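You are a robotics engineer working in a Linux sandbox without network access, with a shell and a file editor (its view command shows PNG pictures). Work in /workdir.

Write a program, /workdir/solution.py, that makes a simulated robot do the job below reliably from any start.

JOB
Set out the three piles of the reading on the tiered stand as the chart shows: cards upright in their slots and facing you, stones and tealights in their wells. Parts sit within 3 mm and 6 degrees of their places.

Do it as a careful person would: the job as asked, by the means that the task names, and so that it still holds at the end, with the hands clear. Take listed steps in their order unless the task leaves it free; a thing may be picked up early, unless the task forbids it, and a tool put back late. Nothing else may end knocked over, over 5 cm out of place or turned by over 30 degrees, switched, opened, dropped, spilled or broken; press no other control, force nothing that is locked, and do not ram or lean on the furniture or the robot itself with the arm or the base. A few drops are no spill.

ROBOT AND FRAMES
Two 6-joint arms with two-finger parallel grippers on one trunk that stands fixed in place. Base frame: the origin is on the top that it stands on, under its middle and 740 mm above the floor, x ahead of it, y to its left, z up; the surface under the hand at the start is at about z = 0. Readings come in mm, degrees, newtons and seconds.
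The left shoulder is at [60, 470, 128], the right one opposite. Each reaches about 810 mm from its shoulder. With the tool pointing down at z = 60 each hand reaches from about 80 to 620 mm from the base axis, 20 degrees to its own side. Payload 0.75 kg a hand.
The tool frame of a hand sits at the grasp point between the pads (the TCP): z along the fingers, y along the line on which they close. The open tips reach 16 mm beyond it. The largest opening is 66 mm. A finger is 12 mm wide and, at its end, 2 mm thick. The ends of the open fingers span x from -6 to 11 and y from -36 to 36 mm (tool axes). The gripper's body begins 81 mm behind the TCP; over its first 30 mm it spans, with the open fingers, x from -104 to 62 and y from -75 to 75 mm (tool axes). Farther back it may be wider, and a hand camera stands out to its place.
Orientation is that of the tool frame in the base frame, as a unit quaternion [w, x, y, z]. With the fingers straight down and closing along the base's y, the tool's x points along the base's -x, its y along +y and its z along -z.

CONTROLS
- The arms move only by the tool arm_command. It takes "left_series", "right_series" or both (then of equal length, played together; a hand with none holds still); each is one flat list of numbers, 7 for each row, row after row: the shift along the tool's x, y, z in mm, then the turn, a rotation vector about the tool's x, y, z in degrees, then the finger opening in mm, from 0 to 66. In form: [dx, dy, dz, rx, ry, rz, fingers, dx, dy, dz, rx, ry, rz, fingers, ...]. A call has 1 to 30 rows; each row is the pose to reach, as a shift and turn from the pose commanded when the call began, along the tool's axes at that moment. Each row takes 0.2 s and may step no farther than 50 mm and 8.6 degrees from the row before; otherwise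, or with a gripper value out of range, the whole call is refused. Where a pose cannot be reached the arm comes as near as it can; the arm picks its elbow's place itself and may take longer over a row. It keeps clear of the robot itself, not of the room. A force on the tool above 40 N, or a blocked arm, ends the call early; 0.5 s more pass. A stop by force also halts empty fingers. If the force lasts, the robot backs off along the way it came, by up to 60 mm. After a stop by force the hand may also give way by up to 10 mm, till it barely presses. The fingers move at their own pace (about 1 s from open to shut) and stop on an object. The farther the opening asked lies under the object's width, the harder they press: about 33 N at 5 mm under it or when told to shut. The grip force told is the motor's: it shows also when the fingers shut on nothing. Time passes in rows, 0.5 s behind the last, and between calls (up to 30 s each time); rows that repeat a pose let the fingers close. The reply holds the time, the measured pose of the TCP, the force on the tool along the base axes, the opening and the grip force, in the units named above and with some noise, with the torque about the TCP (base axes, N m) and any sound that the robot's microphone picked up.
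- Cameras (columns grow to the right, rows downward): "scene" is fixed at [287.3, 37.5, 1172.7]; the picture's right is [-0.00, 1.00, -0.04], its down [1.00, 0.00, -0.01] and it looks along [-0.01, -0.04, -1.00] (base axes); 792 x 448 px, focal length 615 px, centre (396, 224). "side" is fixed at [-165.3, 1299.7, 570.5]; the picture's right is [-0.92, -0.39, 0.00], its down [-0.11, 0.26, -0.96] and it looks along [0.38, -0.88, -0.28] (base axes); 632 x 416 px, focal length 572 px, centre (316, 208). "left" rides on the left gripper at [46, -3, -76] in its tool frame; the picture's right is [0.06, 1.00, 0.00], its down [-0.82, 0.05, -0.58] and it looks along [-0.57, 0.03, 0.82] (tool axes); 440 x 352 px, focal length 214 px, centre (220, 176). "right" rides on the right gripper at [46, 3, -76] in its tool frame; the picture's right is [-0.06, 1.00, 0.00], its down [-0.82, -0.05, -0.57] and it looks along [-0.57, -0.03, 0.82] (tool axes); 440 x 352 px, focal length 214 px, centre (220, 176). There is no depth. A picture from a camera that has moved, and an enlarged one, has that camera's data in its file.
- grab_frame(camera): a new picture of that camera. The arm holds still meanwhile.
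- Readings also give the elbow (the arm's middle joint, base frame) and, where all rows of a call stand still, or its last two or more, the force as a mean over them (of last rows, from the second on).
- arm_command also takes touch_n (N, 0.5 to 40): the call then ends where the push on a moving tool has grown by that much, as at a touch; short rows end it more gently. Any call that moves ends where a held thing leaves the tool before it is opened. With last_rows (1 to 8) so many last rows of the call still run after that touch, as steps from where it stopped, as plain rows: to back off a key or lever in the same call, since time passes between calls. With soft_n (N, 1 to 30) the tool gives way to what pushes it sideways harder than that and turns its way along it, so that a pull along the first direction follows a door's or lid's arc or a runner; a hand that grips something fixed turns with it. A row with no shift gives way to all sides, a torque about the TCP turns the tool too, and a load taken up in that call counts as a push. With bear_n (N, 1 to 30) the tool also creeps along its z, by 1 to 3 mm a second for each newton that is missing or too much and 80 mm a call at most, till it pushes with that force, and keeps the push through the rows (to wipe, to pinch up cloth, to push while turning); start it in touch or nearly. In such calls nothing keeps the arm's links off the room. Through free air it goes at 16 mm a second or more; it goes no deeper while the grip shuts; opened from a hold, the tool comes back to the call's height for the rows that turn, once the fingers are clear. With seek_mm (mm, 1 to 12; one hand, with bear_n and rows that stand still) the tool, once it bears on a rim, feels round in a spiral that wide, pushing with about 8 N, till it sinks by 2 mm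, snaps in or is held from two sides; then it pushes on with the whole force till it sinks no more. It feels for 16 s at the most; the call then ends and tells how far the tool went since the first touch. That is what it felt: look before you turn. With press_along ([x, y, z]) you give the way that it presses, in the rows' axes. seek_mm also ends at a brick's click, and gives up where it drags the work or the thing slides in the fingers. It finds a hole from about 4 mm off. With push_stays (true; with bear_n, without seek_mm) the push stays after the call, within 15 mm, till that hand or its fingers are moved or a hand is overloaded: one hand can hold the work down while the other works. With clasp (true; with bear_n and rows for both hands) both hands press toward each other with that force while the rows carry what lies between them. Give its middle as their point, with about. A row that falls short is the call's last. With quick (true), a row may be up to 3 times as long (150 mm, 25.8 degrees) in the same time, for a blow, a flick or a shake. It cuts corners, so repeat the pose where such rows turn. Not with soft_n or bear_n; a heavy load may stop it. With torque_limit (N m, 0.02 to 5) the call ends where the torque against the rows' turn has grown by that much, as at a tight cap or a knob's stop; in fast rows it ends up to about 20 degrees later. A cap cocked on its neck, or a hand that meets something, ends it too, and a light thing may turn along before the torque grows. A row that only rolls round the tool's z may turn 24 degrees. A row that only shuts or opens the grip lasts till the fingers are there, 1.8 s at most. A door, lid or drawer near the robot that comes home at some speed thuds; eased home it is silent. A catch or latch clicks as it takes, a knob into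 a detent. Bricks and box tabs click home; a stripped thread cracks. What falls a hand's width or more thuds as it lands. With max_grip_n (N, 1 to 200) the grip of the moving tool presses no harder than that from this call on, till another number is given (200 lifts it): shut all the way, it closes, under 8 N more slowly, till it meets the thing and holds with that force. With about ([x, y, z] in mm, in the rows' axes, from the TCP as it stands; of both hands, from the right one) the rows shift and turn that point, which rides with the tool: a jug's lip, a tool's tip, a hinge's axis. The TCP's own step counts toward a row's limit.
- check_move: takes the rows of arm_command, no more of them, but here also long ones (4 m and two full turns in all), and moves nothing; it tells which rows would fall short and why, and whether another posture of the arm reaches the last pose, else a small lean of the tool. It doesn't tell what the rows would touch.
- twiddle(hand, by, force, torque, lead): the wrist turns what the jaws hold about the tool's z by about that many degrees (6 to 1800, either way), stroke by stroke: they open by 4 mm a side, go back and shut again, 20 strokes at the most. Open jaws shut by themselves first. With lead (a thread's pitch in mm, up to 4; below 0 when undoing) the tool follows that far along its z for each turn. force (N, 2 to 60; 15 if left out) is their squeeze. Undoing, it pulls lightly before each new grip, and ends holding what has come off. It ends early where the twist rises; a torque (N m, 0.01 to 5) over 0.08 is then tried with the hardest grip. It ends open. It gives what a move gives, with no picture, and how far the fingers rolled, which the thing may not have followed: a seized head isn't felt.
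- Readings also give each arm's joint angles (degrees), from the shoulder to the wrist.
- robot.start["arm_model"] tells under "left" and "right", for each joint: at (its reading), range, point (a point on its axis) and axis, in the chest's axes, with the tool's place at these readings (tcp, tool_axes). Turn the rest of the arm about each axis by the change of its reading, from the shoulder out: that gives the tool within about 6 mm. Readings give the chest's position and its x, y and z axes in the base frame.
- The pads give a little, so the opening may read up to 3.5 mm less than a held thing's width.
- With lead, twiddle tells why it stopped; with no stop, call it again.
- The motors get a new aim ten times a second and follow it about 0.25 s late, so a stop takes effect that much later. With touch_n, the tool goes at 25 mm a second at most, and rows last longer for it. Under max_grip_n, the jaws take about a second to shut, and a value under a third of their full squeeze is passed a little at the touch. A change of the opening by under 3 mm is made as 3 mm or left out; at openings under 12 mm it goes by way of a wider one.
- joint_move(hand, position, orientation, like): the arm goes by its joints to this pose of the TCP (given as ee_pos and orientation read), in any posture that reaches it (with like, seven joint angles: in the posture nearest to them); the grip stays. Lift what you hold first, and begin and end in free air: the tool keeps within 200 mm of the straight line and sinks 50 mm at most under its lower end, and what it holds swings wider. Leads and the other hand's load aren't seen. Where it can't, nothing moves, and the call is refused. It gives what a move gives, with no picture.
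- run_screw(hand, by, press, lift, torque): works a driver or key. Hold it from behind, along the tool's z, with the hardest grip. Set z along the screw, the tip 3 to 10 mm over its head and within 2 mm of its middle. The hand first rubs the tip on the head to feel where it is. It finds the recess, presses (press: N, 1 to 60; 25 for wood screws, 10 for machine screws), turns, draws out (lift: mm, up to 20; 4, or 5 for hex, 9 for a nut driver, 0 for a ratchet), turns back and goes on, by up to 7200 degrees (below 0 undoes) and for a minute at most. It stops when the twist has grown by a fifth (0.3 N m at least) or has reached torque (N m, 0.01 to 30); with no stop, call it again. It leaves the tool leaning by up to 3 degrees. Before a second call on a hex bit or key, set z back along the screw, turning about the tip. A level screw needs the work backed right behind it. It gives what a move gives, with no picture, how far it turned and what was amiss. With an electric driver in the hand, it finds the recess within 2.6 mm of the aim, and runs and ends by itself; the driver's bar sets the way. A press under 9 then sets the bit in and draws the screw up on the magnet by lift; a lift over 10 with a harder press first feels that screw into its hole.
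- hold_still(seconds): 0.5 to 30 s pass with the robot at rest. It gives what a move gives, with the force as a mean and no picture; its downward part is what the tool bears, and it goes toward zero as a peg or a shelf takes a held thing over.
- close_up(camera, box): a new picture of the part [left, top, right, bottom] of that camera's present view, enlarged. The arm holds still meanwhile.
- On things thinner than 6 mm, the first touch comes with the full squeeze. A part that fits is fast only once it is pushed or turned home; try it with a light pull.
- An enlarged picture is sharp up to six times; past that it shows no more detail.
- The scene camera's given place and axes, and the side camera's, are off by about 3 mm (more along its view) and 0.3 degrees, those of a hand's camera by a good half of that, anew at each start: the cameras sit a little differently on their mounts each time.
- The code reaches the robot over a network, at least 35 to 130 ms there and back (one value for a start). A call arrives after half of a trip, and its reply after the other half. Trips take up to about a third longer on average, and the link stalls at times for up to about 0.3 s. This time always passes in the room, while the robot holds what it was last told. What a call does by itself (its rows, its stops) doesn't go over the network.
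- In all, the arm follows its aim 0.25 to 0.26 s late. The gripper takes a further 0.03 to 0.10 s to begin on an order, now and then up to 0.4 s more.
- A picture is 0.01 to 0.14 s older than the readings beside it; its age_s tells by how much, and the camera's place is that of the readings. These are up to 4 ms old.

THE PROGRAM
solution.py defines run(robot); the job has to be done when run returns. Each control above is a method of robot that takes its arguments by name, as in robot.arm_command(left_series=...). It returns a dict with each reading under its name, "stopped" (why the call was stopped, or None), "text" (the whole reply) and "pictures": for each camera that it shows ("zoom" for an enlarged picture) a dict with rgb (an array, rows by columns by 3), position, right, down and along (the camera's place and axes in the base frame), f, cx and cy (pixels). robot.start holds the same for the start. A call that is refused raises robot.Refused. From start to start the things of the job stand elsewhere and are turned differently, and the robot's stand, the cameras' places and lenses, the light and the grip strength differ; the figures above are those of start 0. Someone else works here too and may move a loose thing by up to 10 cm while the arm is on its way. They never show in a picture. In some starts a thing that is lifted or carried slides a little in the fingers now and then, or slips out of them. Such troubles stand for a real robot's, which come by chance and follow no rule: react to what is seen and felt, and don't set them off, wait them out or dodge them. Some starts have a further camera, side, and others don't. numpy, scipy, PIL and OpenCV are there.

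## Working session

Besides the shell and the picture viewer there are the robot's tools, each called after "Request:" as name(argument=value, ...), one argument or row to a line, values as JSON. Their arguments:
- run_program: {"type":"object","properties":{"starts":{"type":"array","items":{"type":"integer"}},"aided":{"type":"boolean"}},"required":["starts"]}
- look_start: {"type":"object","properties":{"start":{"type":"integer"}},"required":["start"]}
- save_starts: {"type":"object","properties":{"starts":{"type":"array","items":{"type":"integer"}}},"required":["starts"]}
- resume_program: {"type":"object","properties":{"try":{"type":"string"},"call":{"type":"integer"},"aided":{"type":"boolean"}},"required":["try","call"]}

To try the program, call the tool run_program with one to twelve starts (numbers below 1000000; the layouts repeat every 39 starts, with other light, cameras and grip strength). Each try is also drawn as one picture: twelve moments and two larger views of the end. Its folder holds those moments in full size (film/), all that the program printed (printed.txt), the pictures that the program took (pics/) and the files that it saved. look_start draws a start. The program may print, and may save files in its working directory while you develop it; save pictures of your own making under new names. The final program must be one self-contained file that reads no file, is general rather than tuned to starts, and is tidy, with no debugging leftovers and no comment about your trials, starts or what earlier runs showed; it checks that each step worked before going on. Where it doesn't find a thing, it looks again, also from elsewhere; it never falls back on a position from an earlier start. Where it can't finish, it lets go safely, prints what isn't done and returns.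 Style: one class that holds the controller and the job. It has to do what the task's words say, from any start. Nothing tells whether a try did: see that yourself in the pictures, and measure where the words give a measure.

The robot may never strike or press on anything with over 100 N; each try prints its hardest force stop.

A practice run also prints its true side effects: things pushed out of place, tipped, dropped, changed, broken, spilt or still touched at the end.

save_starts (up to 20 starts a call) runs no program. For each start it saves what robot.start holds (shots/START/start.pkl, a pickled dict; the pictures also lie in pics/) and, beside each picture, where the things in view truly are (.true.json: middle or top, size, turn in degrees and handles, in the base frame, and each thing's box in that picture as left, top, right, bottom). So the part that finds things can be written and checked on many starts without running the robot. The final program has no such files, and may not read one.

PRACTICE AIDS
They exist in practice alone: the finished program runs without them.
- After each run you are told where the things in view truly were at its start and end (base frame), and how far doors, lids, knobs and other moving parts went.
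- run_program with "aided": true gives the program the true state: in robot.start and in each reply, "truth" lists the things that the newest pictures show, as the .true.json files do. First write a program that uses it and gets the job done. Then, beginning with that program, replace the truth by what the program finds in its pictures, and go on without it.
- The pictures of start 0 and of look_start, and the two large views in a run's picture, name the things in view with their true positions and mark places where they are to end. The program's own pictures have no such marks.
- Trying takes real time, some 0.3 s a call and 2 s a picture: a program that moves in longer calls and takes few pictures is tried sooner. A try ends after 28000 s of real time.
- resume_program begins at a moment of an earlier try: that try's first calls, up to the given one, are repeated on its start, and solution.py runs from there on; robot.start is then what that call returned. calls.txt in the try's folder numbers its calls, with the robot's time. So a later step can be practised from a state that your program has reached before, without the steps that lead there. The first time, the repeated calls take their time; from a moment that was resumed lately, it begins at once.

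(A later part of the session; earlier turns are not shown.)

View /workdir/runs/002_start1/pics/000_scene.png

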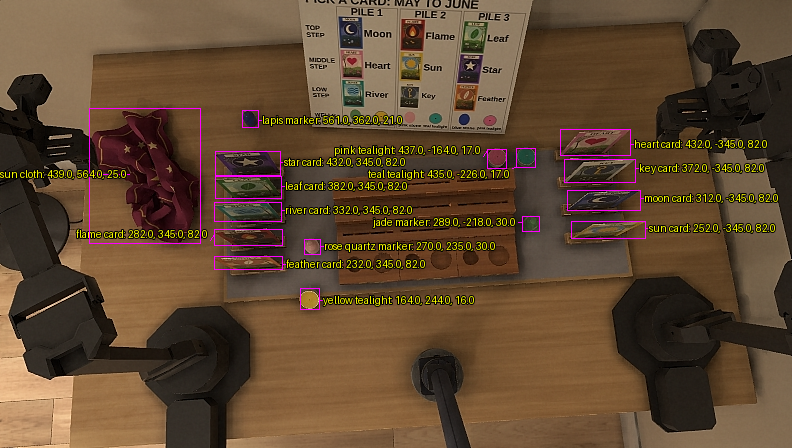

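```bash
cd /workdir; mkdir -p dev view; cat > dev/survey.py <<'E'
import pickle, json, glob, numpy as np, cv2
for s in range(40):
    d=pickle.load(open(f'shots/{s}/start.pkl','rb'))
    th={}
    for f in glob.glob(f'shots/{s}/pics/*.true.json'):
        for t in json.load(open(f))['things']: th[t['name']]=t
    p=d['pictures']['scene']
    print('==',s,list(d['pictures']),p['rgb'].shape,p['position'],p['along'],p['f'], d['pictures']['left']['f'], d['pictures']['left']['rgb'].shape, 'L',d['left_ee_pos'],'R',d['right_ee_pos'], d['chest position'])
    print('   ', ' '.join(f"{n.split()[0]}:{[int(v) for v in t['centre']]}{int(t['yaw'])}" for n,t in sorted(th.items()) if 'card' in n))
    print('   ', ' '.join(f"{n.split()[0]}:{[int(v) for v in t['centre']]}t{t.get('tilt')}" for n,t in sorted(th.items()) if 'card' not in n))
E
python3 dev/survey.py
```

```text
== 0 ['scene', 'right', 'left', 'side'] (448, 792, 3) [ 287.3   37.5 1172.7] [-0.0057 -0.0399 -0.9992] 615.4 213.8 (352, 440, 3) L [389.3, 622.8, 225.6] R [351.5, -349.6, 300.6] [0.1, -0.0, 128.2]
    feather:[232, 345, 82]-90 flame:[282, 345, 82]-90 heart:[432, -345, 82]-90 key:[372, -345, 82]-90 leaf:[382, 345, 82]-90 moon:[312, -345, 82]-90 river:[332, 345, 82]-90 star:[432, 345, 82]-90 sun:[252, -345, 82]-90
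    jade:[486, -107, 14]t89 lapis:[506, 347, 21]t0 pink:[468, -173, 13]t20 rose:[235, 248, 30]t0 sun:[439, 564, 25]tNone teal:[243, -237, 17]t0 yellow:[310, 231, 17]t0
== 1 ['scene', 'right', 'left', 'side'] (448, 792, 3) [  55.9   81.2 1135.9] [ 0.2195 -0.0131 -0.9755] 550.3 213.8 (352, 440, 3) L [394.5, 611.0, 226.9] R [356.7, -399.1, 312.8] [-0.0, -0.1, 128.0]
    feather:[232, 345, 82]-90 flame:[282, 345, 82]-90 heart:[432, -345, 82]-90 key:[372, -345, 82]-90 leaf:[382, 345, 82]-90 moon:[312, -345, 82]-90 river:[332, 345, 82]-90 star:[432, 345, 82]-90 sun:[252, -345, 82]-90
    jade:[289, -218, 30]t0 lapis:[561, 362, 21]t0 pink:[437, -164, 17]t0 rose:[270, 235, 30]t0 sun:[439, 564, 25]tNone teal:[435, -226, 17]t0 yellow:[164, 244, 16]t28
== 2 ['scene', 'right', 'left', 'side'] (448, 792, 3) [ 415.5  -75.5 1072.3] [-0.1727  0.0689 -0.9826] 470.3 213.8 (352, 440, 3) L [287.1, 15.8, 235.4] R [300.7, -347.3, 310.6] [-0.2, 0.1, 127.9]
    feather:[232, 345, 82]-90 flame:[282, 345, 82]-90 heart:[432, -345, 82]-90 key:[372, -345, 82]-90 leaf:[382, 345, 82]-90 moon:[312, -345, 82]-90 river:[332, 345, 82]-90 star:[432, 345, 82]-90 sun:[252, -345, 82]-90
    jade:[421, -215, 30]t0 lapis:[445, 158, 30]t0 pink:[441, -157, 17]t0 rose:[375, 248, 30]t0 teal:[243, -237, 17]t0 tiered:[291, 0, 46]t0 yellow:[177, 236, 17]t0
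== 3 ['scene', 'right', 'left', 'side'] (448, 792, 3) [  70.   -53.7 1135.3] [ 0.2054  0.0697 -0.9762] 522.5 213.8 (352, 440, 3) L [393.8, 613.4, 229.5] R [323.2, -356.6, 288.1] [0.0, 0.1, 128.1]
    feather:[233, 345, 82]-90 flame:[283, 345, 82]-90 heart:[433, -345, 82]-90 key:[373, -345, 82]-90 leaf:[383, 345, 82]-90 moon:[313, -345, 82]-90 river:[333, 345, 82]-90 star:[433, 345, 82]-90 sun:[253, -345, 82]-90
    jade:[480, -161, 15]t89 lapis:[473, 47, 21]t0 pink:[436, -52, 17]t0 rose:[115, 160, 15]t89 sun:[439, 564, 25]tNone teal:[243, -237, 17]t0 yellow:[358, 235, 17]t0
== 4 ['scene', 'right', 'left', 'side'] (448, 792, 3) [  20.2  169.9 1124.5] [ 0.3    -0.0786 -0.9507] 579.7 213.8 (352, 440, 3) L [400.1, 597.0, 225.8] R [382.5, -441.9, 239.3] [0.1, 0.0, 128.0]
    feather:[232, 345, 82]-90 flame:[282, 345, 82]-90 heart:[432, -345, 82]-90 key:[372, -345, 82]-90 leaf:[382, 345, 82]-90 moon:[312, -345, 82]-90 river:[332, 345, 82]-90 star:[432, 345, 82]-90 sun:[252, -345, 82]-90
    jade:[323, -237, 30]t0 lapis:[560, 264, 21]t0 pink:[433, -107, 17]t0 rose:[174, 237, 30]t0 sun:[439, 564, 25]tNone teal:[265, -249, 17]t0 yellow:[306, 241, 17]t0
== 5 ['scene', 'right', 'left', 'side'] (448, 792, 3) [ 296.4   84.7 1161.6] [ 0.0105 -0.1902 -0.9817] 424.0 213.8 (352, 440, 3) L [396.5, 471.3, 287.3] R [247.2, -381.5, 295.4] [0.0, 0.0, 127.9]
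    feather:[232, 245, 82]-90 flame:[282, 245, 82]-90 heart:[432, -445, 82]-90 key:[372, -445, 82]-90 leaf:[382, 245, 82]-90 moon:[312, -445, 82]-90 river:[332, 245, 82]-90 star:[432, 245, 82]-90 sun:[252, -445, 82]-90
    jade:[435, -177, 30]t0 lapis:[582, 246, 21]t0 pink:[432, -310, 17]t0 rose:[294, 160, 30]t0 sun:[439, 464, 25]tNone teal:[243, -337, 17]t0 yellow:[157, 143, 13]t19
== 6 ['scene', 'right', 'left', 'side'] (448, 792, 3) [ 305.8  162.9 1105.8] [-0.051  -0.1635 -0.9852] 384.5 213.8 (352, 440, 3) L [300.1, 470.5, 323.8] R [304.6, -287.3, 332.9] [-0.1, -0.1, 128.0]
    feather:[232, 345, 82]-90 flame:[282, 345, 82]-90 heart:[432, -345, 82]-90 key:[372, -345, 82]-90 leaf:[382, 345, 82]-90 moon:[312, -345, 82]-90 river:[332, 345, 82]-90 star:[432, 345, 82]-90 sun:[252, -345, 82]-90
    jade:[291, -253, 30]t0 lapis:[432, 111, 30]t0 pink:[345, -249, 17]t0 rose:[202, 247, 30]t0 sun:[439, 564, 25]tNone teal:[243, -237, 17]t0 yellow:[323, 237, 17]t0
== 7 ['scene', 'right', 'left', 'side'] (448, 792, 3) [-93.3   7.7 652.1] [ 0.5029  0.0577 -0.8624] 360.7 213.8 (352, 440, 3) L [345.1, 73.5, 236.4] R [281.3, -214.3, 305.9] [0.1, 0.1, 127.9]
    feather:[232, 345, 82]-90 flame:[282, 345, 82]-90 heart:[432, -345, 82]-90 key:[372, -345, 82]-90 leaf:[382, 345, 82]-90 moon:[312, -345, 82]-90 river:[332, 345, 82]-90 star:[432, 345, 82]-90 sun:[252, -345, 82]-90
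    jade:[427, -193, 30]t0 lapis:[606, 241, 21]t0 pink:[246, -259, 17]t0 rose:[244, 217, 30]t0 teal:[445, -81, 17]t0 tiered:[291, 0, 46]t0 yellow:[323, 237, 17]t0
== 8 ['scene', 'right', 'left', 'side'] (448, 792, 3) [-116.7  170.  1359.5] [ 0.3227 -0.1567 -0.9334] 615.4 213.8 (352, 440, 3) L [288.6, 5.9, 235.7] R [350.1, -421.4, 318.7] [-0.0, -0.0, 128.1]
    feather:[232, 345, 82]-90 flame:[282, 345, 82]-90 heart:[432, -345, 82]-90 key:[372, -345, 82]-90 leaf:[382, 345, 82]-90 moon:[312, -345, 82]-90 river:[332, 345, 82]-90 star:[432, 345, 82]-90 sun:[252, -345, 82]-90
    jade:[309, -218, 30]t0 lapis:[445, 102, 30]t0 pink:[443, -135, 17]t0 rose:[183, 241, 30]t0 teal:[243, -237, 17]t0 tiered:[291, 0, 46]t0 yellow:[323, 237, 17]t0
== 9 ['scene', 'right', 'left', 'side'] (448, 792, 3) [ -21.9   72.7 1140.6] [ 3.070e-01  9.000e-04 -9.517e-01] 580.1 213.8 (352, 440, 3) L [391.3, 618.7, 228.6] R [313.5, -338.4, 310.5] [0.1, -0.1, 128.1]
    feather:[232, 345, 82]-90 flame:[282, 345, 82]-90 heart:[432, -345, 82]-90 key:[372, -345, 82]-90 leaf:[382, 345, 82]-90 moon:[312, -345, 82]-90 river:[332, 345, 82]-90 star:[432, 345, 82]-90 sun:[252, -345, 82]-90
    jade:[452, -156, 30]t0 lapis:[522, 292, 21]t0 pink:[441, -233, 17]t0 rose:[284, 227, 30]t0 sun:[439, 564, 25]tNone teal:[267, -226, 17]t0 yellow:[347, 246, 17]t0
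== 10 ['scene', 'right', 'left', 'side'] (448, 792, 3) [-211.    52.  1370.6] [ 0.4072 -0.0249 -0.913 ] 615.4 213.8 (352, 440, 3) L [395.9, 470.0, 267.4] R [316.6, -274.0, 274.6] [-0.0, 0.1, 128.0]
    feather:[232, 345, 82]-90 flame:[282, 345, 82]-90 heart:[432, -345, 82]-90 key:[372, -345, 82]-90 leaf:[382, 345, 82]-90 moon:[312, -345, 82]-90 river:[332, 345, 82]-90 star:[432, 345, 82]-90 sun:[252, -345, 82]-90
    jade:[320, -215, 30]t0 lapis:[431, 56, 30]t0 pink:[450, -119, 17]t0 rose:[171, 231, 30]t0 sun:[439, 564, 25]tNone teal:[258, -262, 17]t0 yellow:[250, 251, 17]t0
== 11 ['scene', 'right', 'left', 'side'] (448, 792, 3) [  24.8 -140.5 1024.5] [ 0.2681  0.0897 -0.9592] 539.6 213.8 (352, 440, 3) L [285.5, 44.3, 260.4] R [405.2, -335.4, 238.5] [-0.0, 0.1, 128.1]
    feather:[232, 345, 82]-90 flame:[282, 345, 82]-90 heart:[432, -345, 82]-90 key:[372, -345, 82]-90 leaf:[382, 345, 82]-90 moon:[312, -345, 82]-90 river:[332, 345, 82]-90 star:[432, 345, 82]-90 sun:[252, -345, 82]-90
    jade:[438, -79, 30]t0 lapis:[408, 218, 30]t0 pink:[448, -257, 17]t0 rose:[197, 252, 30]t0 teal:[338, -233, 17]t0 tiered:[291, 0, 46]t0 yellow:[270, 235, 17]t0
== 12 ['scene', 'right', 'left', 'side'] (448, 792, 3) [ -57.8  -17.5 1095.8] [ 0.3571  0.012  -0.934 ] 615.2 213.8 (352, 440, 3) L [396.4, 468.6, 293.5] R [325.3, -455.6, 300.3] [0.1, 0.1, 127.9]
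    feather:[232, 345, 82]-90 flame:[282, 345, 82]-90 heart:[432, -345, 82]-90 key:[372, -345, 82]-90 leaf:[382, 345, 82]-90 moon:[312, -345, 82]-90 river:[332, 345, 82]-90 star:[432, 345, 82]-90 sun:[252, -345, 82]-90
    jade:[326, -456, 15]t89 lapis:[438, 27, 30]t0 pink:[441, -75, 17]t0 rose:[171, 238, 30]t0 sun:[439, 564, 25]tNone teal:[303, -252, 17]t0 yellow:[323, 237, 17]t0
== 13 ['scene', 'right', 'left', 'side'] (448, 792, 3) [ -26.3  357.9 1331.8] [ 0.2442 -0.2934 -0.9243] 538.9 213.8 (352, 440, 3) L [287.9, 5.4, 234.6] R [282.8, -308.5, 351.2] [0.0, 0.0, 128.0]
    feather:[232, 345, 82]-90 flame:[282, 345, 82]-90 heart:[432, -345, 82]-90 key:[372, -345, 82]-90 leaf:[382, 345, 82]-90 moon:[312, -345, 82]-90 river:[332, 345, 82]-90 star:[432, 345, 82]-90 sun:[252, -345, 82]-90
    jade:[495, -170, 14]t89 lapis:[486, 149, 14]t89 pink:[454, -74, 17]t0 rose:[194, 225, 30]t0 teal:[337, -262, 17]t0 tiered:[291, 0, 46]t0 yellow:[389, 241, 17]t0
== 14 ['scene', 'right', 'left', 'side'] (448, 792, 3) [  41.1  162.3 1080.1] [ 0.2685 -0.164  -0.9492] 449.0 213.8 (352, 440, 3) L [395.2, 468.9, 232.7] R [359.7, -406.4, 239.7] [0.1, -0.1, 127.9]
    feather:[232, 345, 82]-90 flame:[282, 345, 82]-90 heart:[432, -345, 82]-90 key:[372, -345, 82]-90 leaf:[382, 345, 82]-90 moon:[312, -345, 82]-90 river:[332, 345, 82]-90 star:[432, 345, 82]-90 sun:[252, -345, 82]-90
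    jade:[375, -251, 30]t0 lapis:[442, 38, 30]t0 pink:[431, -39, 17]t0 rose:[287, 457, 14]t89 sun:[439, 564, 25]tNone teal:[230, -233, 17]t0 yellow:[356, 263, 17]t0
== 15 ['scene', 'right', 'left', 'side'] (448, 792, 3) [-137.4 -194.8 1335. ] [ 0.317   0.1471 -0.9369] 615.4 213.8 (352, 440, 3) L [347.5, 61.5, 235.9] R [344.2, -330.9, 239.2] [-0.1, -0.1, 128.0]
    feather:[232, 345, 82]-90 flame:[282, 345, 82]-90 heart:[432, -345, 82]-90 key:[372, -345, 82]-90 leaf:[382, 345, 82]-90 moon:[312, -345, 82]-90 river:[332, 345, 82]-90 star:[432, 345, 82]-90 sun:[252, -345, 82]-90
    jade:[493, -74, 14]t89 lapis:[427, 75, 30]t0 pink:[427, -240, 17]t0 rose:[215, 243, 30]t0 teal:[243, -237, 17]t0 tiered:[291, 0, 46]t0 yellow:[305, 227, 17]t0
== 16 ['scene', 'right', 'left', 'side'] (448, 792, 3) [ 259.6  117.8 1115.5] [-0.0139 -0.1389 -0.9902] 379.1 213.8 (352, 440, 3) L [395.3, 470.2, 265.0] R [338.4, -246.2, 270.0] [0.0, -0.0, 128.2]
    feather:[232, 345, 82]-90 flame:[282, 345, 82]-90 heart:[432, -345, 82]-90 key:[372, -345, 82]-90 leaf:[382, 345, 82]-90 moon:[312, -345, 82]-90 river:[332, 345, 82]-90 star:[432, 345, 82]-90 sun:[252, -345, 82]-90
    jade:[243, -222, 30]t0 lapis:[496, 143, 21]t66 pink:[457, -236, 17]t0 rose:[202, 244, 30]t0 sun:[439, 564, 25]tNone teal:[439, -141, 17]t0 yellow:[309, 223, 17]t0
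== 17 ['scene', 'right', 'left', 'side'] (448, 792, 3) [ -54.8 -154.5 1102.6] [ 0.2944  0.1594 -0.9423] 518.5 213.8 (352, 440, 3) L [393.7, 612.9, 222.1] R [398.1, -306.2, 238.3] [0.1, 0.2, 128.0]
    feather:[232, 345, 82]-90 flame:[282, 345, 82]-90 heart:[432, -345, 82]-90 key:[372, -345, 82]-90 leaf:[382, 345, 82]-90 moon:[312, -345, 82]-90 river:[332, 345, 82]-90 star:[432, 345, 82]-90 sun:[252, -345, 82]-90
    jade:[229, -228, 30]t0 lapis:[438, -11, 30]t0 pink:[462, -253, 15]t27 rose:[266, 248, 30]t0 sun:[439, 564, 25]tNone teal:[430, -174, 17]t0 yellow:[359, 241, 17]t0
== 18 ['scene', 'right', 'left', 'side'] (448, 792, 3) [  20.6  -26.7 1041.5] [ 0.277   0.032  -0.9603] 615.4 213.8 (352, 440, 3) L [286.7, 21.3, 235.6] R [357.5, -285.2, 237.8] [-0.1, -0.0, 128.3]
    feather:[232, 345, 82]-90 flame:[282, 345, 82]-90 heart:[432, -345, 82]-90 key:[372, -345, 82]-90 leaf:[382, 345, 82]-90 moon:[312, -345, 82]-90 river:[332, 345, 82]-90 star:[432, 345, 82]-90 sun:[252, -345, 82]-90
    jade:[432, -188, 30]t0 lapis:[453, 162, 30]t0 pink:[444, -111, 17]t0 rose:[191, 251, 30]t0 teal:[374, -229, 17]t0 tiered:[291, 0, 46]t0 yellow:[375, 256, 17]t0
== 19 ['scene', 'right', 'left', 'side'] (448, 792, 3) [ -72.7  152.8 1109. ] [ 0.3711 -0.0578 -0.9268] 555.8 213.8 (352, 440, 3) L [389.8, 623.2, 246.6] R [333.8, -251.3, 270.9] [-0.0, 0.0, 128.1]
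    feather:[232, 345, 82]-90 flame:[282, 345, 82]-90 heart:[432, -345, 82]-90 key:[372, -345, 82]-90 leaf:[382, 345, 82]-90 moon:[312, -345, 82]-90 river:[332, 345, 82]-90 star:[432, 345, 82]-90 sun:[252, -345, 82]-90
    jade:[484, -170, 14]t89 lapis:[481, 242, 21]t0 pink:[467, -96, 14]t20 rose:[125, 170, 15]t89 sun:[439, 564, 25]tNone teal:[453, -250, 17]t0 yellow:[323, 237, 17]t0
== 20 ['scene', 'right', 'left', 'side'] (448, 792, 3) [ -59.9  399.7 1400.3] [ 0.2347 -0.2854 -0.9292] 615.4 213.8 (352, 440, 3) L [394.3, 469.9, 201.7] R [290.9, -302.0, 353.2] [-0.0, -0.1, 128.0]
    feather:[232, 345, 82]-90 flame:[282, 345, 82]-90 heart:[432, -345, 82]-90 key:[372, -345, 82]-90 leaf:[382, 345, 82]-90 moon:[312, -345, 82]-90 river:[332, 345, 82]-90 star:[432, 345, 82]-90 sun:[252, -345, 82]-90
    jade:[398, -443, 14]t90 lapis:[473, 138, 21]t0 pink:[353, -249, 17]t0 rose:[385, 244, 30]t0 sun:[439, 564, 25]tNone teal:[243, -237, 17]t0 yellow:[312, 224, 17]t0
== 21 ['scene', 'right', 'left', 'side'] (448, 792, 3) [ -51.9  208.2 1114.2] [ 0.3769 -0.1221 -0.9182] 554.2 213.8 (352, 440, 3) L [389.1, 624.3, 228.5] R [337.9, -325.1, 315.1] [-0.1, 0.2, 128.0]
    feather:[232, 345, 82]-90 flame:[282, 345, 82]-90 heart:[432, -345, 82]-90 key:[372, -345, 82]-90 leaf:[382, 345, 82]-90 moon:[312, -345, 82]-90 river:[332, 345, 82]-90 star:[432, 345, 82]-90 sun:[252, -345, 82]-90
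    jade:[442, -98, 30]t0 lapis:[446, -18, 30]t0 pink:[432, -185, 17]t0 rose:[243, 223, 30]t0 sun:[439, 564, 25]tNone teal:[300, -255, 17]t0 yellow:[296, 242, 17]t0
== 22 ['scene', 'right', 'left', 'side'] (448, 792, 3) [  26.1  -42.2 1112.9] [ 0.2591  0.018  -0.9657] 577.3 213.8 (352, 440, 3) L [396.6, 471.8, 306.2] R [346.3, -413.0, 313.3] [0.1, 0.1, 127.8]
    feather:[232, 245, 82]-90 flame:[282, 245, 82]-90 heart:[432, -445, 82]-90 key:[372, -445, 82]-90 leaf:[382, 245, 82]-90 moon:[312, -445, 82]-90 river:[332, 245, 82]-90 star:[432, 245, 82]-90 sun:[252, -445, 82]-90
    jade:[335, -366, 30]t0 lapis:[494, 191, 21]t0 pink:[462, -317, 16]t28 rose:[385, 133, 30]t0 sun:[439, 464, 25]tNone teal:[446, -220, 17]t0 yellow:[277, 142, 17]t0
== 23 ['scene', 'right', 'left', 'side'] (448, 792, 3) [  27.9  397.2 1097.9] [ 0.2418 -0.3818 -0.8921] 438.7 213.8 (352, 440, 3) L [388.2, 625.3, 226.8] R [279.2, -217.6, 302.2] [0.1, -0.0, 128.2]
    feather:[232, 345, 82]-90 flame:[282, 345, 82]-90 heart:[432, -345, 82]-90 key:[372, -345, 82]-90 leaf:[382, 345, 82]-90 moon:[312, -345, 82]-90 river:[332, 345, 82]-90 star:[432, 345, 82]-90 sun:[252, -345, 82]-90
    jade:[391, -220, 30]t0 lapis:[493, 214, 14]t89 pink:[466, -38, 14]t22 rose:[175, 229, 30]t0 sun:[439, 564, 25]tNone teal:[432, -153, 17]t0 yellow:[330, 257, 17]t0
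== 24 ['scene', 'right', 'left', 'side'] (448, 792, 3) [  26.   260.7 1060.8] [ 0.209  -0.2393 -0.9482] 483.3 213.8 (352, 440, 3) L [396.3, 470.2, 286.3] R [312.4, -278.6, 293.1] [-0.1, 0.1, 128.0]
    feather:[232, 345, 82]-90 flame:[282, 345, 82]-90 heart:[432, -345, 82]-90 key:[372, -345, 82]-90 leaf:[382, 345, 82]-90 moon:[312, -345, 82]-90 river:[332, 345, 82]-90 star:[432, 345, 82]-90 sun:[252, -345, 82]-90
    jade:[346, -216, 30]t0 lapis:[486, 138, 14]t89 pink:[455, -41, 17]t0 rose:[380, 463, 14]t89 sun:[439, 564, 25]tNone teal:[243, -237, 17]t0 yellow:[204, 226, 17]t0
== 25 ['scene', 'right', 'left', 'side'] (448, 792, 3) [  48.4   26.8 1110.1] [ 0.2589 -0.0225 -0.9656] 577.0 213.8 (352, 440, 3) L [396.6, 470.9, 303.6] R [305.2, -348.8, 310.8] [0.1, -0.1, 128.0]
    feather:[232, 295, 82]-90 flame:[282, 295, 82]-90 heart:[432, -395, 82]-90 key:[372, -395, 82]-90 leaf:[382, 295, 82]-90 moon:[312, -395, 82]-90 river:[332, 295, 82]-90 star:[432, 295, 82]-90 sun:[252, -395, 82]-90
    jade:[347, -268, 30]t0 lapis:[526, 287, 21]t0 pink:[467, -287, 14]t21 rose:[199, 192, 30]t0 sun:[439, 514, 25]tNone teal:[444, -211, 17]t0 yellow:[376, 186, 17]t0
== 26 ['scene', 'right', 'left', 'side'] (448, 792, 3) [-111.6    4.3 1078. ] [ 0.44   -0.0423 -0.897 ] 581.7 213.8 (352, 440, 3) L [395.5, 468.4, 256.6] R [366.4, -469.0, 263.5] [-0.2, -0.1, 128.1]
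    feather:[232, 245, 82]-90 flame:[282, 245, 82]-90 heart:[432, -445, 82]-90 key:[372, -445, 82]-90 leaf:[382, 245, 82]-90 moon:[312, -445, 82]-90 river:[332, 245, 82]-90 star:[432, 245, 82]-90 sun:[252, -445, 82]-90
    jade:[304, -325, 30]t0 lapis:[446, -72, 30]t0 pink:[465, -255, 14]t23 rose:[203, 125, 30]t0 sun:[439, 464, 25]tNone teal:[243, -337, 17]t0 yellow:[323, 137, 17]t0
== 27 ['scene', 'right', 'left', 'side'] (448, 792, 3) [ 376.7  147.5 1162.6] [-0.1157 -0.1441 -0.9828] 416.6 213.8 (352, 440, 3) L [400.0, 598.0, 225.8] R [395.5, -359.5, 238.8] [-0.1, -0.1, 128.1]
    feather:[232, 345, 82]-90 flame:[282, 345, 82]-90 heart:[432, -345, 82]-90 key:[372, -345, 82]-90 leaf:[382, 345, 82]-90 moon:[312, -345, 82]-90 river:[332, 345, 82]-90 star:[432, 345, 82]-90 sun:[252, -345, 82]-90
    jade:[347, -242, 30]t0 lapis:[430, 259, 30]t0 pink:[403, -237, 17]t0 rose:[381, 261, 30]t0 sun:[439, 564, 25]tNone teal:[243, -237, 17]t0 yellow:[304, 226, 17]t0
== 28 ['scene', 'right', 'left', 'side'] (448, 792, 3) [  57.9   99.3 1074.5] [ 0.263  -0.0573 -0.9631] 564.1 213.8 (352, 440, 3) L [300.0, 471.0, 321.0] R [322.5, -357.1, 325.8] [0.2, -0.0, 128.0]
    feather:[232, 345, 82]-90 flame:[282, 345, 82]-90 heart:[432, -345, 82]-90 key:[372, -345, 82]-90 leaf:[382, 345, 82]-90 moon:[312, -345, 82]-90 river:[332, 345, 82]-90 star:[432, 345, 82]-90 sun:[252, -345, 82]-90
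    jade:[327, -225, 30]t0 lapis:[442, -26, 30]t0 pink:[452, -212, 17]t0 rose:[173, 236, 30]t0 sun:[439, 564, 25]tNone teal:[243, -237, 17]t0 yellow:[325, 252, 17]t0
== 29 ['scene', 'right', 'left', 'side'] (448, 792, 3) [  -3.9  188.8 1126.9] [ 0.3269 -0.1058 -0.9391] 552.1 213.8 (352, 440, 3) L [390.6, 620.3, 225.2] R [275.0, -223.2, 316.2] [-0.0, -0.1, 127.8]
    feather:[232, 345, 82]-90 flame:[282, 345, 82]-90 heart:[432, -345, 82]-90 key:[372, -345, 82]-90 leaf:[382, 345, 82]-90 moon:[312, -345, 82]-90 river:[332, 345, 82]-90 star:[432, 345, 82]-90 sun:[252, -345, 82]-90
    jade:[499, -234, 14]t89 lapis:[439, 153, 30]t0 pink:[325, -226, 17]t0 rose:[382, 451, 15]t89 sun:[439, 564, 25]tNone teal:[437, -169, 17]t0 yellow:[438, -60, 17]t0
== 30 ['scene', 'right', 'left', 'side'] (448, 792, 3) [  48.7  -79.8 1088.8] [ 0.2358  0.0166 -0.9717] 525.5 213.8 (352, 440, 3) L [396.2, 468.9, 290.2] R [300.5, -410.0, 297.6] [0.1, -0.0, 128.0]
    feather:[232, 295, 82]-90 flame:[282, 295, 82]-90 heart:[432, -395, 82]-90 key:[372, -395, 82]-90 leaf:[382, 295, 82]-90 moon:[312, -395, 82]-90 river:[332, 295, 82]-90 star:[432, 295, 82]-90 sun:[252, -395, 82]-90
    jade:[419, -310, 30]t0 lapis:[510, 242, 21]t0 pink:[452, -213, 17]t0 rose:[242, 161, 30]t0 sun:[439, 514, 25]tNone teal:[272, -297, 17]t0 yellow:[323, 187, 17]t0
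== 31 ['scene', 'right', 'left', 'side'] (448, 792, 3) [ -42.   215.3 1136.2] [ 0.3632 -0.1398 -0.9212] 554.5 213.8 (352, 440, 3) L [378.0, 644.6, 203.9] R [312.7, -278.0, 286.8] [0.1, -0.0, 128.1]
    feather:[232, 345, 82]-90 flame:[282, 345, 82]-90 heart:[432, -345, 82]-90 key:[372, -345, 82]-90 leaf:[382, 345, 82]-90 moon:[312, -345, 82]-90 river:[332, 345, 82]-90 star:[432, 345, 82]-90 sun:[252, -345, 82]-90
    jade:[445, -75, 30]t0 lapis:[419, 247, 30]t0 pink:[333, -254, 17]t0 rose:[274, 242, 30]t0 sun:[439, 564, 25]tNone teal:[426, -162, 17]t0 yellow:[323, 237, 17]t0
== 32 ['scene', 'right', 'left', 'side'] (448, 792, 3) [  76.3  -19.1 1083.2] [ 0.1911 -0.0012 -0.9816] 544.5 213.8 (352, 440, 3) L [395.7, 469.8, 284.8] R [305.0, -369.8, 290.7] [0.1, 0.0, 128.0]
    feather:[232, 345, 82]-90 flame:[282, 345, 82]-90 heart:[432, -345, 82]-90 key:[372, -345, 82]-90 leaf:[382, 345, 82]-90 moon:[312, -345, 82]-90 river:[332, 345, 82]-90 star:[432, 345, 82]-90 sun:[252, -345, 82]-90
    jade:[398, -259, 30]t0 lapis:[436, 252, 30]t0 pink:[462, -161, 15]t27 rose:[270, 231, 30]t0 sun:[439, 564, 25]tNone teal:[276, -246, 17]t0 yellow:[160, 221, 14]t22
== 33 ['scene', 'right', 'left', 'side'] (448, 792, 3) [  34.9   60.6 1067.8] [ 0.2903 -0.0286 -0.9565] 596.7 213.8 (352, 440, 3) L [396.4, 471.7, 292.1] R [341.0, -366.5, 298.7] [-0.1, -0.1, 127.9]
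    feather:[232, 345, 82]-90 flame:[282, 345, 82]-90 heart:[432, -345, 82]-90 key:[372, -345, 82]-90 leaf:[382, 345, 82]-90 moon:[312, -345, 82]-90 river:[332, 345, 82]-90 star:[432, 345, 82]-90 sun:[252, -345, 82]-90
    jade:[324, -222, 30]t0 lapis:[510, 311, 21]t0 pink:[443, -144, 17]t0 rose:[185, 250, 30]t0 sun:[439, 564, 25]tNone teal:[243, -237, 17]t0 yellow:[378, 243, 17]t0
== 34 ['scene', 'right', 'left', 'side'] (448, 792, 3) [  31.5  254.6 1141.2] [ 0.1923 -0.2272 -0.9547] 519.7 213.8 (352, 440, 3) L [385.7, 630.5, 224.9] R [311.7, -279.1, 308.2] [0.0, 0.1, 128.1]
    feather:[232, 345, 82]-90 flame:[282, 345, 82]-90 heart:[432, -345, 82]-90 key:[372, -345, 82]-90 leaf:[382, 345, 82]-90 moon:[312, -345, 82]-90 river:[332, 345, 82]-90 star:[432, 345, 82]-90 sun:[252, -345, 82]-90
    jade:[492, -77, 16]t82 lapis:[481, 318, 21]t0 pink:[454, -134, 17]t0 rose:[126, 236, 14]t89 sun:[439, 564, 25]tNone teal:[328, -244, 17]t0 yellow:[220, 226, 17]t0
== 35 ['scene', 'right', 'left', 'side'] (448, 792, 3) [  24.4  103.5 1141.3] [ 0.2785 -0.0128 -0.9603] 573.8 213.8 (352, 440, 3) L [389.2, 623.4, 227.0] R [393.8, -305.6, 238.2] [0.0, -0.0, 127.8]
    feather:[232, 345, 82]-90 flame:[282, 345, 82]-90 heart:[432, -345, 82]-90 key:[372, -345, 82]-90 leaf:[382, 345, 82]-90 moon:[312, -345, 82]-90 river:[332, 345, 82]-90 star:[432, 345, 82]-90 sun:[252, -345, 82]-90
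    jade:[439, -129, 30]t0 lapis:[496, 116, 14]t89 pink:[451, -192, 17]t0 rose:[217, 247, 30]t0 sun:[439, 564, 25]tNone teal:[377, -252, 17]t0 yellow:[323, 237, 17]t0
== 36 ['scene', 'right', 'left', 'side'] (448, 792, 3) [ 436.6  167.5 1188.1] [-0.1907 -0.181  -0.9648] 450.0 213.8 (352, 440, 3) L [397.3, 604.8, 227.0] R [400.8, -339.6, 238.2] [0.0, -0.0, 128.0]
    feather:[232, 295, 82]-90 flame:[282, 295, 82]-90 heart:[432, -395, 82]-90 key:[372, -395, 82]-90 leaf:[382, 295, 82]-90 moon:[312, -395, 82]-90 river:[332, 295, 82]-90 star:[432, 295, 82]-90 sun:[252, -395, 82]-90
    jade:[440, -91, 30]t0 lapis:[537, 227, 21]t0 pink:[320, -313, 17]t0 rose:[243, 187, 30]t0 sun:[439, 514, 25]tNone teal:[463, -265, 15]t25 yellow:[361, 181, 17]t0
== 37 ['scene', 'right', 'left', 'side'] (448, 792, 3) [ -34.6  -72.2 1032.8] [ 0.3187  0.083  -0.9442] 593.3 213.8 (352, 440, 3) L [396.1, 468.8, 266.5] R [409.2, -391.7, 273.7] [-0.2, -0.0, 128.0]
    feather:[232, 345, 82]-90 flame:[282, 345, 82]-90 heart:[432, -345, 82]-90 key:[372, -345, 82]-90 leaf:[382, 345, 82]-90 moon:[312, -345, 82]-90 river:[332, 345, 82]-90 star:[432, 345, 82]-90 sun:[252, -345, 82]-90
    jade:[301, -241, 30]t0 lapis:[531, 330, 21]t0 pink:[379, -234, 17]t0 rose:[243, 237, 30]t0 sun:[439, 564, 25]tNone teal:[243, -237, 17]t0 yellow:[330, 256, 17]t0
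== 38 ['scene', 'right', 'left', 'side'] (448, 792, 3) [ 485.    15.  1159.5] [-0.238  -0.0373 -0.9705] 615.4 213.8 (352, 440, 3) L [385.7, 630.6, 227.3] R [284.7, -210.5, 289.3] [0.0, 0.0, 127.8]
    feather:[232, 345, 82]-90 flame:[282, 345, 82]-90 heart:[432, -345, 82]-90 key:[372, -345, 82]-90 leaf:[382, 345, 82]-90 moon:[312, -345, 82]-90 river:[332, 345, 82]-90 star:[432, 345, 82]-90 sun:[252, -345, 82]-90
    jade:[450, -57, 30]t0 lapis:[442, 261, 30]t0 pink:[378, -222, 17]t0 rose:[243, 237, 30]t0 sun:[439, 564, 25]tNone teal:[312, -254, 17]t0 yellow:[323, 237, 17]t0
== 39 ['scene', 'right', 'left', 'side'] (448, 792, 3) [  12.4  164.  1132. ] [ 0.2792 -0.0729 -0.9575] 555.7 213.8 (352, 440, 3) L [389.4, 622.8, 225.4] R [300.7, -291.1, 335.1] [0.1, 0.3, 128.0]
    feather:[232, 345, 82]-90 flame:[282, 345, 82]-90 heart:[432, -345, 82]-90 key:[372, -345, 82]-90 leaf:[382, 345, 82]-90 moon:[312, -345, 82]-90 river:[332, 345, 82]-90 star:[432, 345, 82]-90 sun:[252, -345, 82]-90
    jade:[486, -107, 14]t89 lapis:[506, 347, 21]t0 pink:[468, -173, 13]t20 rose:[235, 248, 30]t0 sun:[439, 564, 25]tNone teal:[243, -237, 17]t0 yellow:[310, 231, 17]t0
```

```bash
cd /workdir; cat > dev/mont.py <<'E'
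import pickle, json, glob, numpy as np, cv2
for k in range(4):
    ims=[]
    for s in range(k*10,k*10+10):
        d=pickle.load(open(f'shots/{s}/start.pkl','rb'))
        im=d['pictures']['scene']['rgb'][:,:,::-1].copy()
        cv2.putText(im,str(s),(10,30),0,1,(0,255,255),2)
        ims.append(im)
    m=np.vstack([np.hstack(ims[i:i+2]) for i in range(0,10,2)])
    cv2.imwrite(f'view/m{k}.jpg',m,[1,92])
E
python3 dev/mont.py; cat shots/2/pics/000_scene.true.json; echo; cat shots/2/pics/000_left.true.json
```

```text
{"time_s": 0.0, "things": [{"name": "moon card", "centre": [312.0, -345.0, 82.0], "size": [97.0, 1.0, 142.0], "yaw": -90.0, "tilt": 0, "foot_top_z": [11.0, 153.0], "box": [218, 307, 283, 327]}, {"name": "flame card", "centre": [282.0, 345.0, 82.0], "size": [97.0, 1.0, 142.0], "yaw": -90.0, "tilt": 0, "foot_top_z": [11.0, 153.0], "box": [522, 164, 582, 197]}, {"name": "leaf card", "centre": [382.0, 345.0, 82.0], "size": [97.0, 1.0, 142.0], "yaw": -90.0, "tilt": 0, "foot_top_z": [11.0, 153.0], "box": [541, 208, 604, 237]}, {"name": "heart card", "centre": [432.0, -345.0, 82.0], "size": [97.0, 1.0, 142.0], "yaw": -90.0, "tilt": 0, "foot_top_z": [11.0, 153.0], "box": [238, 361, 300, 388]}, {"name": "sun card", "centre": [252.0, -345.0, 82.0], "size": [97.0, 1.0, 142.0], "yaw": -90.0, "tilt": 0, "foot_top_z": [11.0, 153.0], "box": [209, 278, 274, 298]}, {"name": "star card", "centre": [432.0, 345.0, 82.0], "size": [97.0, 1.0, 142.0], "yaw": -90.0, "tilt": 0, "foot_top_z": [11.0, 153.0], "box": [550, 231, 616, 258]}, {"name": "river card", "centre": [332.0, 345.0, 82.0], "size": [97.0, 1.0, 142.0], "yaw": -90.0, "tilt": 0, "foot_top_z": [11.0, 153.0], "box": [531, 186, 593, 217]}, {"name": "key card", "centre": [372.0, -345.0, 82.0], "size": [97.0, 1.0, 142.0],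 "yaw": -90.0, "tilt": 0, "foot_top_z": [11.0, 153.0], "box": [228, 334, 292, 357]}, {"name": "feather card", "centre": [232.0, 345.0, 82.0], "size": [97.0, 1.0, 142.0], "yaw": -90.0, "tilt": 0, "foot_top_z": [11.0, 153.0], "box": [513, 142, 571, 178]}, {"name": "jade marker", "centre": [421.0, -215.0, 30.0], "size": [29.0, 29.0, 42.0], "yaw": 62.0, "tilt": 0, "foot_top_z": [9.0, 51.0], "box": [328, 334, 342, 348]}, {"name": "yellow tealight", "centre": [177.0, 236.0, 17.0], "size": [39.0, 39.0, 15.0], "yaw": -1.0, "tilt": 0, "foot_top_z": [9.0, 24.0], "box": [471, 158, 488, 175]}, {"name": "rose quartz marker", "centre": [375.0, 248.0, 30.0], "size": [29.0, 29.0, 42.0], "yaw": -118.0, "tilt": 0, "foot_top_z": [9.0, 51.0], "box": [512, 235, 527, 249]}, {"name": "teal tealight", "centre": [243.0, -237.0, 17.0], "size": [39.0, 39.0, 15.0], "yaw": 90.0, "tilt": 0, "foot_top_z": [9.0, 24.0], "box": [288, 260, 307, 277]}, {"name": "lapis marker", "centre": [445.0, 158.0, 30.0], "size": [29.0, 29.0, 42.0], "yaw": -10.0, "tilt": 0, "foot_top_z": [9.0, 51.0], "box": [489, 279, 504, 293]}, {"name": "pink tealight", "centre": [441.0, -157.0, 17.0], "size": [39.0, 39.0, 15.0], "yaw": 15.0, "tilt": 0, "foot_top_z": [9.0, 24.0], "box": [354, 330, 372, 349]}, {"name": "tiered stand", "centre": [291.0, 0.0, 46.0], "size": [364.0, 205.0, 74.0], "yaw": -90.0, "tilt": 0, "foot_top_z": [9.0, 83.0], "box": [312, 178, 502, 323]}]}
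{"time_s": 0.0, "things": [{"name": "moon card", "centre": [312.0, -345.0, 82.0], "size": [97.0, 1.0, 142.0], "yaw": -90.0, "tilt": 0, "foot_top_z": [11.0, 153.0]}, {"name": "flame card", "centre": [282.0, 345.0, 82.0], "size": [97.0, 1.0, 142.0], "yaw": -90.0, "tilt": 0, "foot_top_z": [11.0, 153.0]}, {"name": "leaf card", "centre": [382.0, 345.0, 82.0], "size": [97.0, 1.0, 142.0], "yaw": -90.0, "tilt": 0, "foot_top_z": [11.0, 153.0], "box": [397, 137, 440, 164]}, {"name": "heart card", "centre": [432.0, -345.0, 82.0], "size": [97.0, 1.0, 142.0], "yaw": -90.0, "tilt": 0, "foot_top_z": [11.0, 153.0]}, {"name": "sun card", "centre": [252.0, -345.0, 82.0], "size": [97.0, 1.0, 142.0], "yaw": -90.0, "tilt": 0, "foot_top_z": [11.0, 153.0]}, {"name": "star card", "centre": [432.0, 345.0, 82.0], "size": [97.0, 1.0, 142.0], "yaw": -90.0, "tilt": 0, "foot_top_z": [11.0, 153.0], "box": [395, 165, 440, 180]}, {"name": "river card", "centre": [332.0, 345.0, 82.0], "size": [97.0, 1.0, 142.0], "yaw": -90.0, "tilt": 0, "foot_top_z": [11.0, 153.0], "box": [415, 105, 440, 115]}, {"name": "key card", "centre": [372.0, -345.0, 82.0], "size": [97.0, 1.0, 142.0], "yaw": -90.0, "tilt": 0, "foot_top_z": [11.0, 153.0]}, {"name": "feather card", "centre": [232.0, 345.0, 82.0], "size": [97.0, 1.0, 142.0], "yaw": -90.0, "tilt": 0, "foot_top_z": [11.0, 153.0]}, {"name": "jade marker", "centre": [421.0, -215.0, 30.0], "size": [29.0, 29.0, 42.0], "yaw": 62.0, "tilt": 0, "foot_top_z": [9.0, 51.0]}, {"name": "yellow tealight", "centre": [177.0, 236.0, 17.0], "size": [39.0, 39.0, 15.0], "yaw": -1.0, "tilt": 0, "foot_top_z": [9.0, 24.0]}, {"name": "rose quartz marker", "centre": [375.0, 248.0, 30.0], "size": [29.0, 29.0, 42.0], "yaw": -118.0, "tilt": 0, "foot_top_z": [9.0, 51.0], "box": [354, 122, 385, 147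]}, {"name": "teal tealight", "centre": [243.0, -237.0, 17.0], "size": [39.0, 39.0, 15.0], "yaw": 90.0, "tilt": 0, "foot_top_z": [9.0, 24.0]}, {"name": "lapis marker", "centre": [445.0, 158.0, 30.0], "size": [29.0, 29.0, 42.0], "yaw": -10.0, "tilt": 0, "foot_top_z": [9.0, 51.0], "box": [288, 167, 298, 185]}, {"name": "pink tealight", "centre": [441.0, -157.0, 17.0], "size": [39.0, 39.0, 15.0], "yaw": 15.0, "tilt": 0, "foot_top_z": [9.0, 24.0]}, {"name": "tiered stand", "centre": [291.0, 0.0, 46.0], "size": [364.0, 205.0, 74.0], "yaw": -90.0, "tilt": 0, "foot_top_z": [9.0, 83.0], "box": [11, 0, 370, 171]}]}
```

View /workdir/view/m0.jpg

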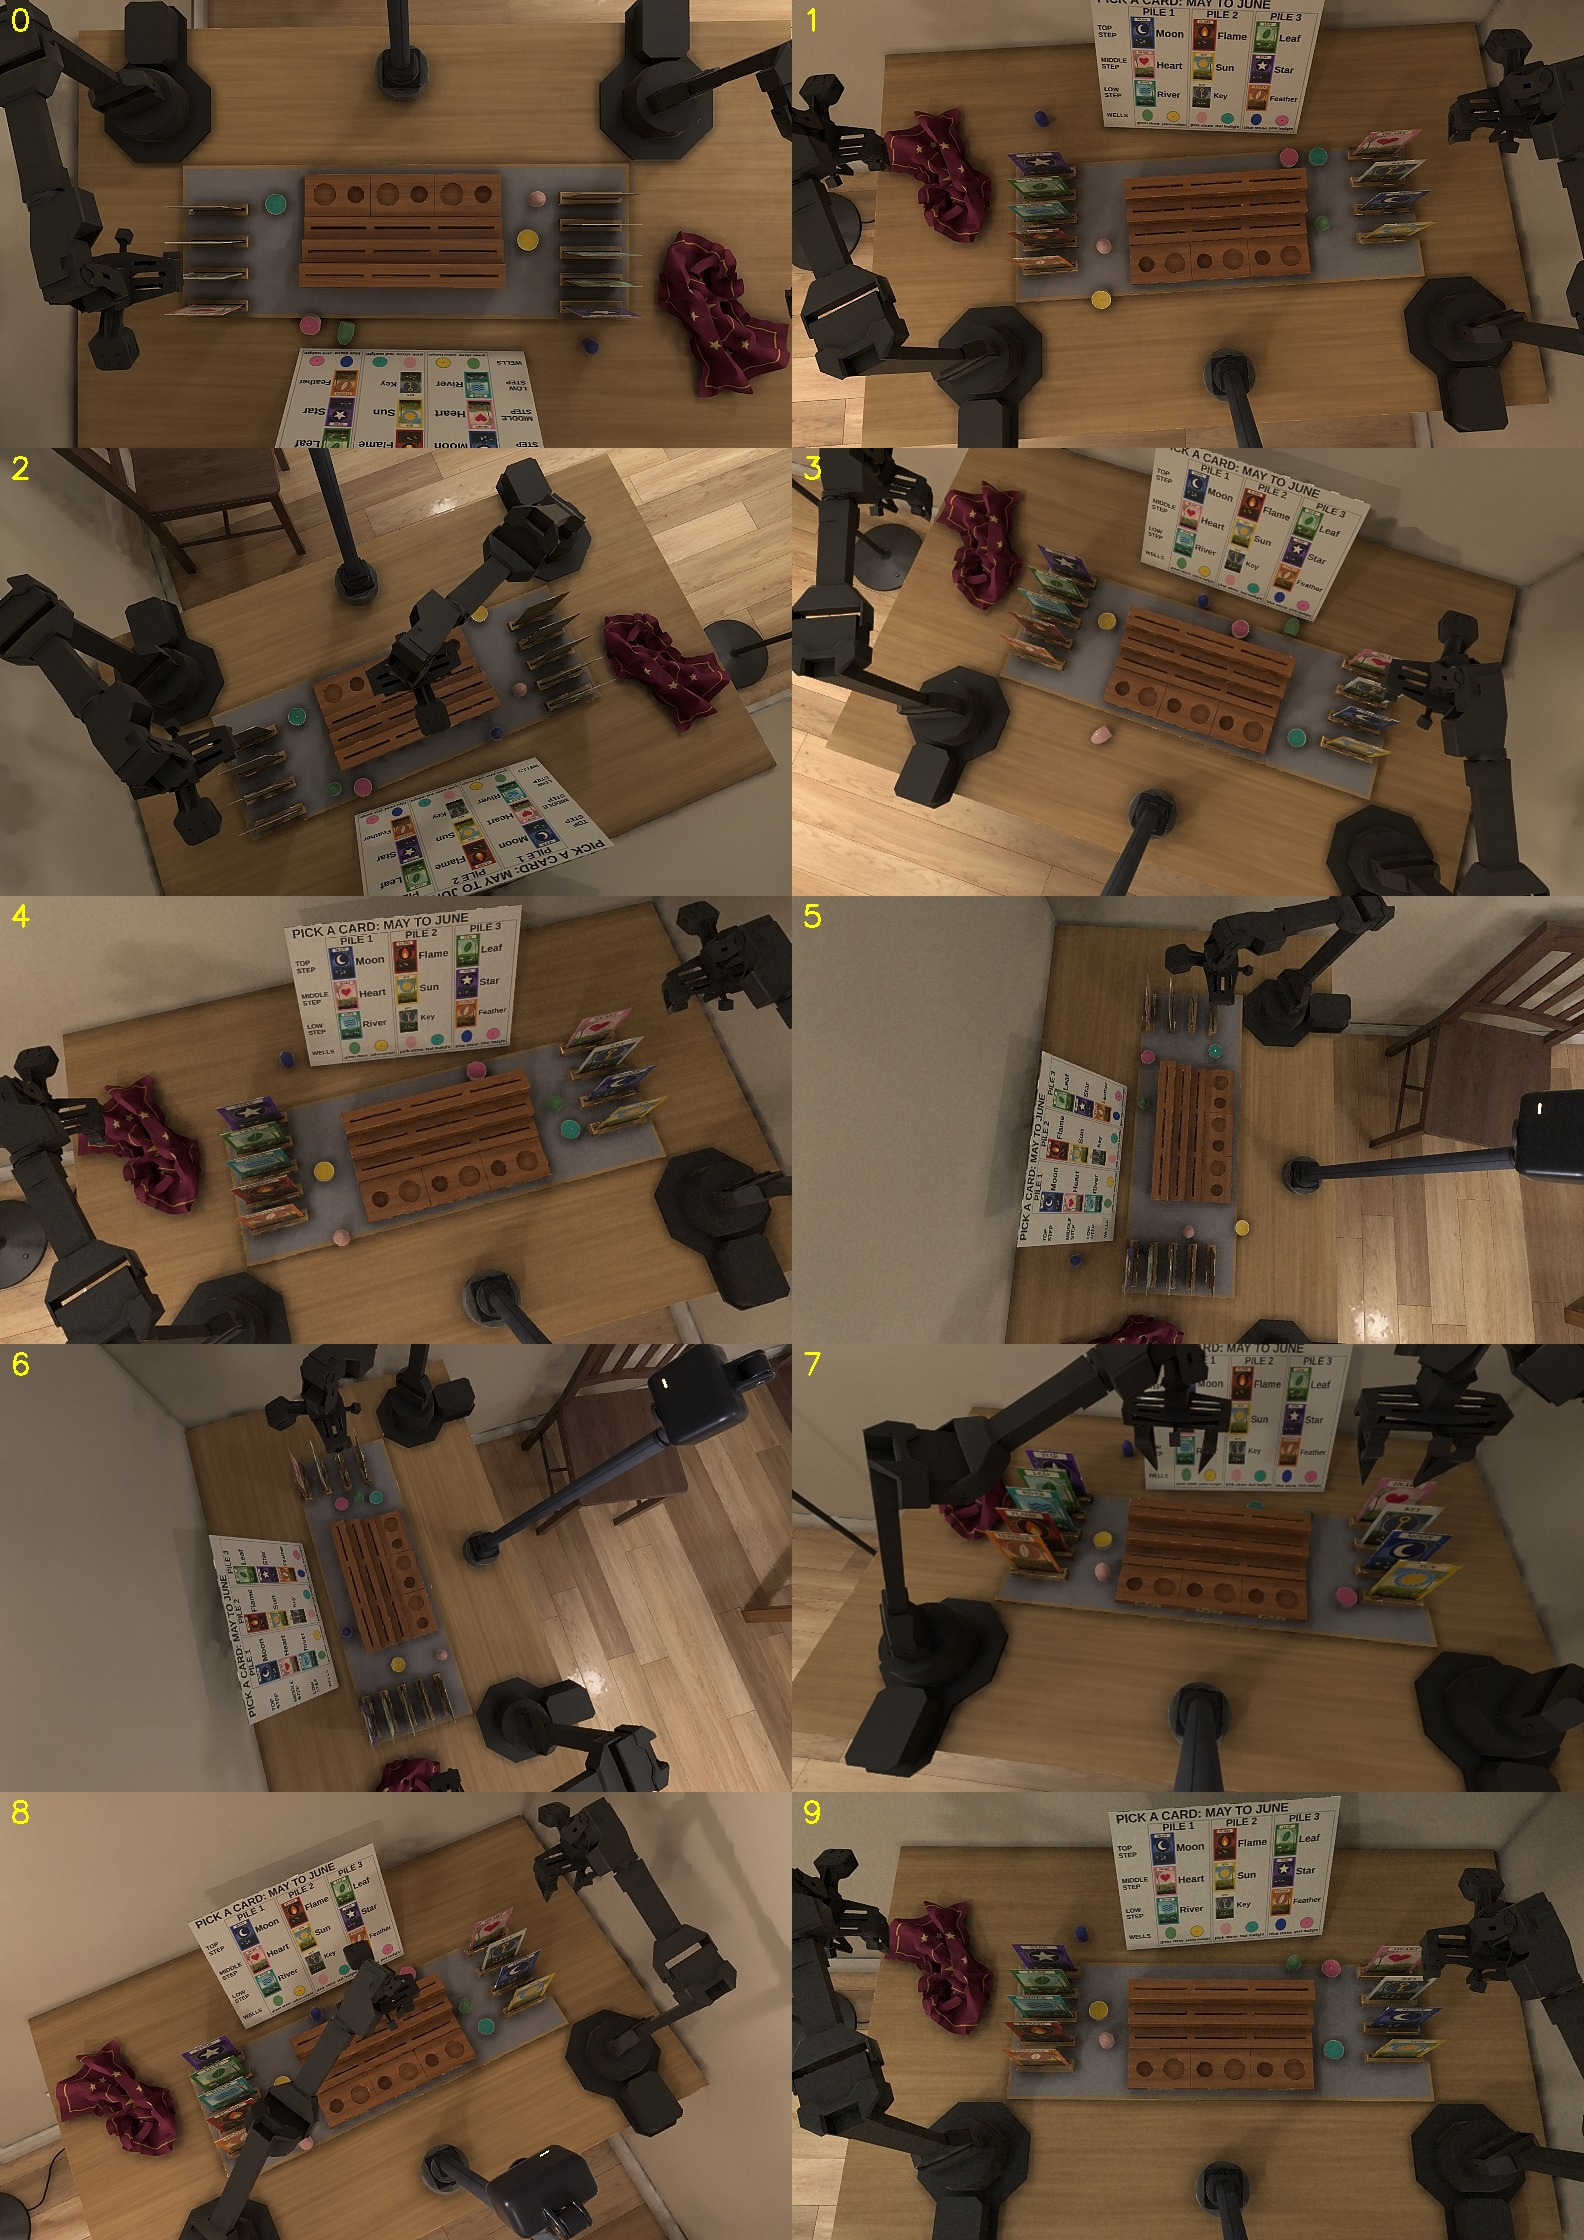

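```bash
cd /workdir; cat > solution.py <<'E'
import numpy as np, pickle, time
def proj(p,P):
    d=np.array(P,float)-p['position']
    z=d@p['along']
    return np.array([p['cx']+p['f']*(d@p['right'])/z, p['cy']+p['f']*(d@p['down'])/z])
def run(robot):
    log=[]
    sc=robot.start['pictures']['scene']
    def zoom(cam,c,w,asp):
        box=[c[0]-w/2,c[1]-w/2*asp,c[0]+w/2,c[1]+w/2*asp]
        t=time.time()
        r=robot.close_up(camera=cam,box=[int(b) for b in box])
        p=r['pictures']['zoom']
        print(cam,box,p['rgb'].shape,{k:v for k,v in p.items() if k!='rgb'},time.time()-t, r.get('t'))
        print(r['text'])
        log.append(r)
    zoom('scene',proj(sc,[291,0,46]),240,0.6)
    zoom('scene',proj(sc,[291,120,46]),120,1.0)
    zoom('scene',proj(sc,[332,345,46]),160,1.0)
    zoom('scene',proj(sc,[580,0,100]),260,0.6)
    zoom('scene',proj(sc,[470,-130,10]),100,0.6)
    sd=robot.start['pictures']['side']
    zoom('side',proj(sd,[291,0,46]),160,0.6)
    zoom('side',proj(sd,[332,345,66]),160,0.8)
    r=robot.check_move(left_series=[0,0,-50,0,0,0,66])
    print(r)
    r=robot.arm_command(left_series=[0,0,-30,0,0,0,66,0,0,-60,0,0,0,66])
    print({k:v for k,v in r.items() if k!='pictures'}, list(r['pictures']))
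    r=robot.hold_still(seconds=1)
    print(r['text'])
    pickle.dump(log,open('log.pkl','wb'))
E
```

```text
(no output)
```

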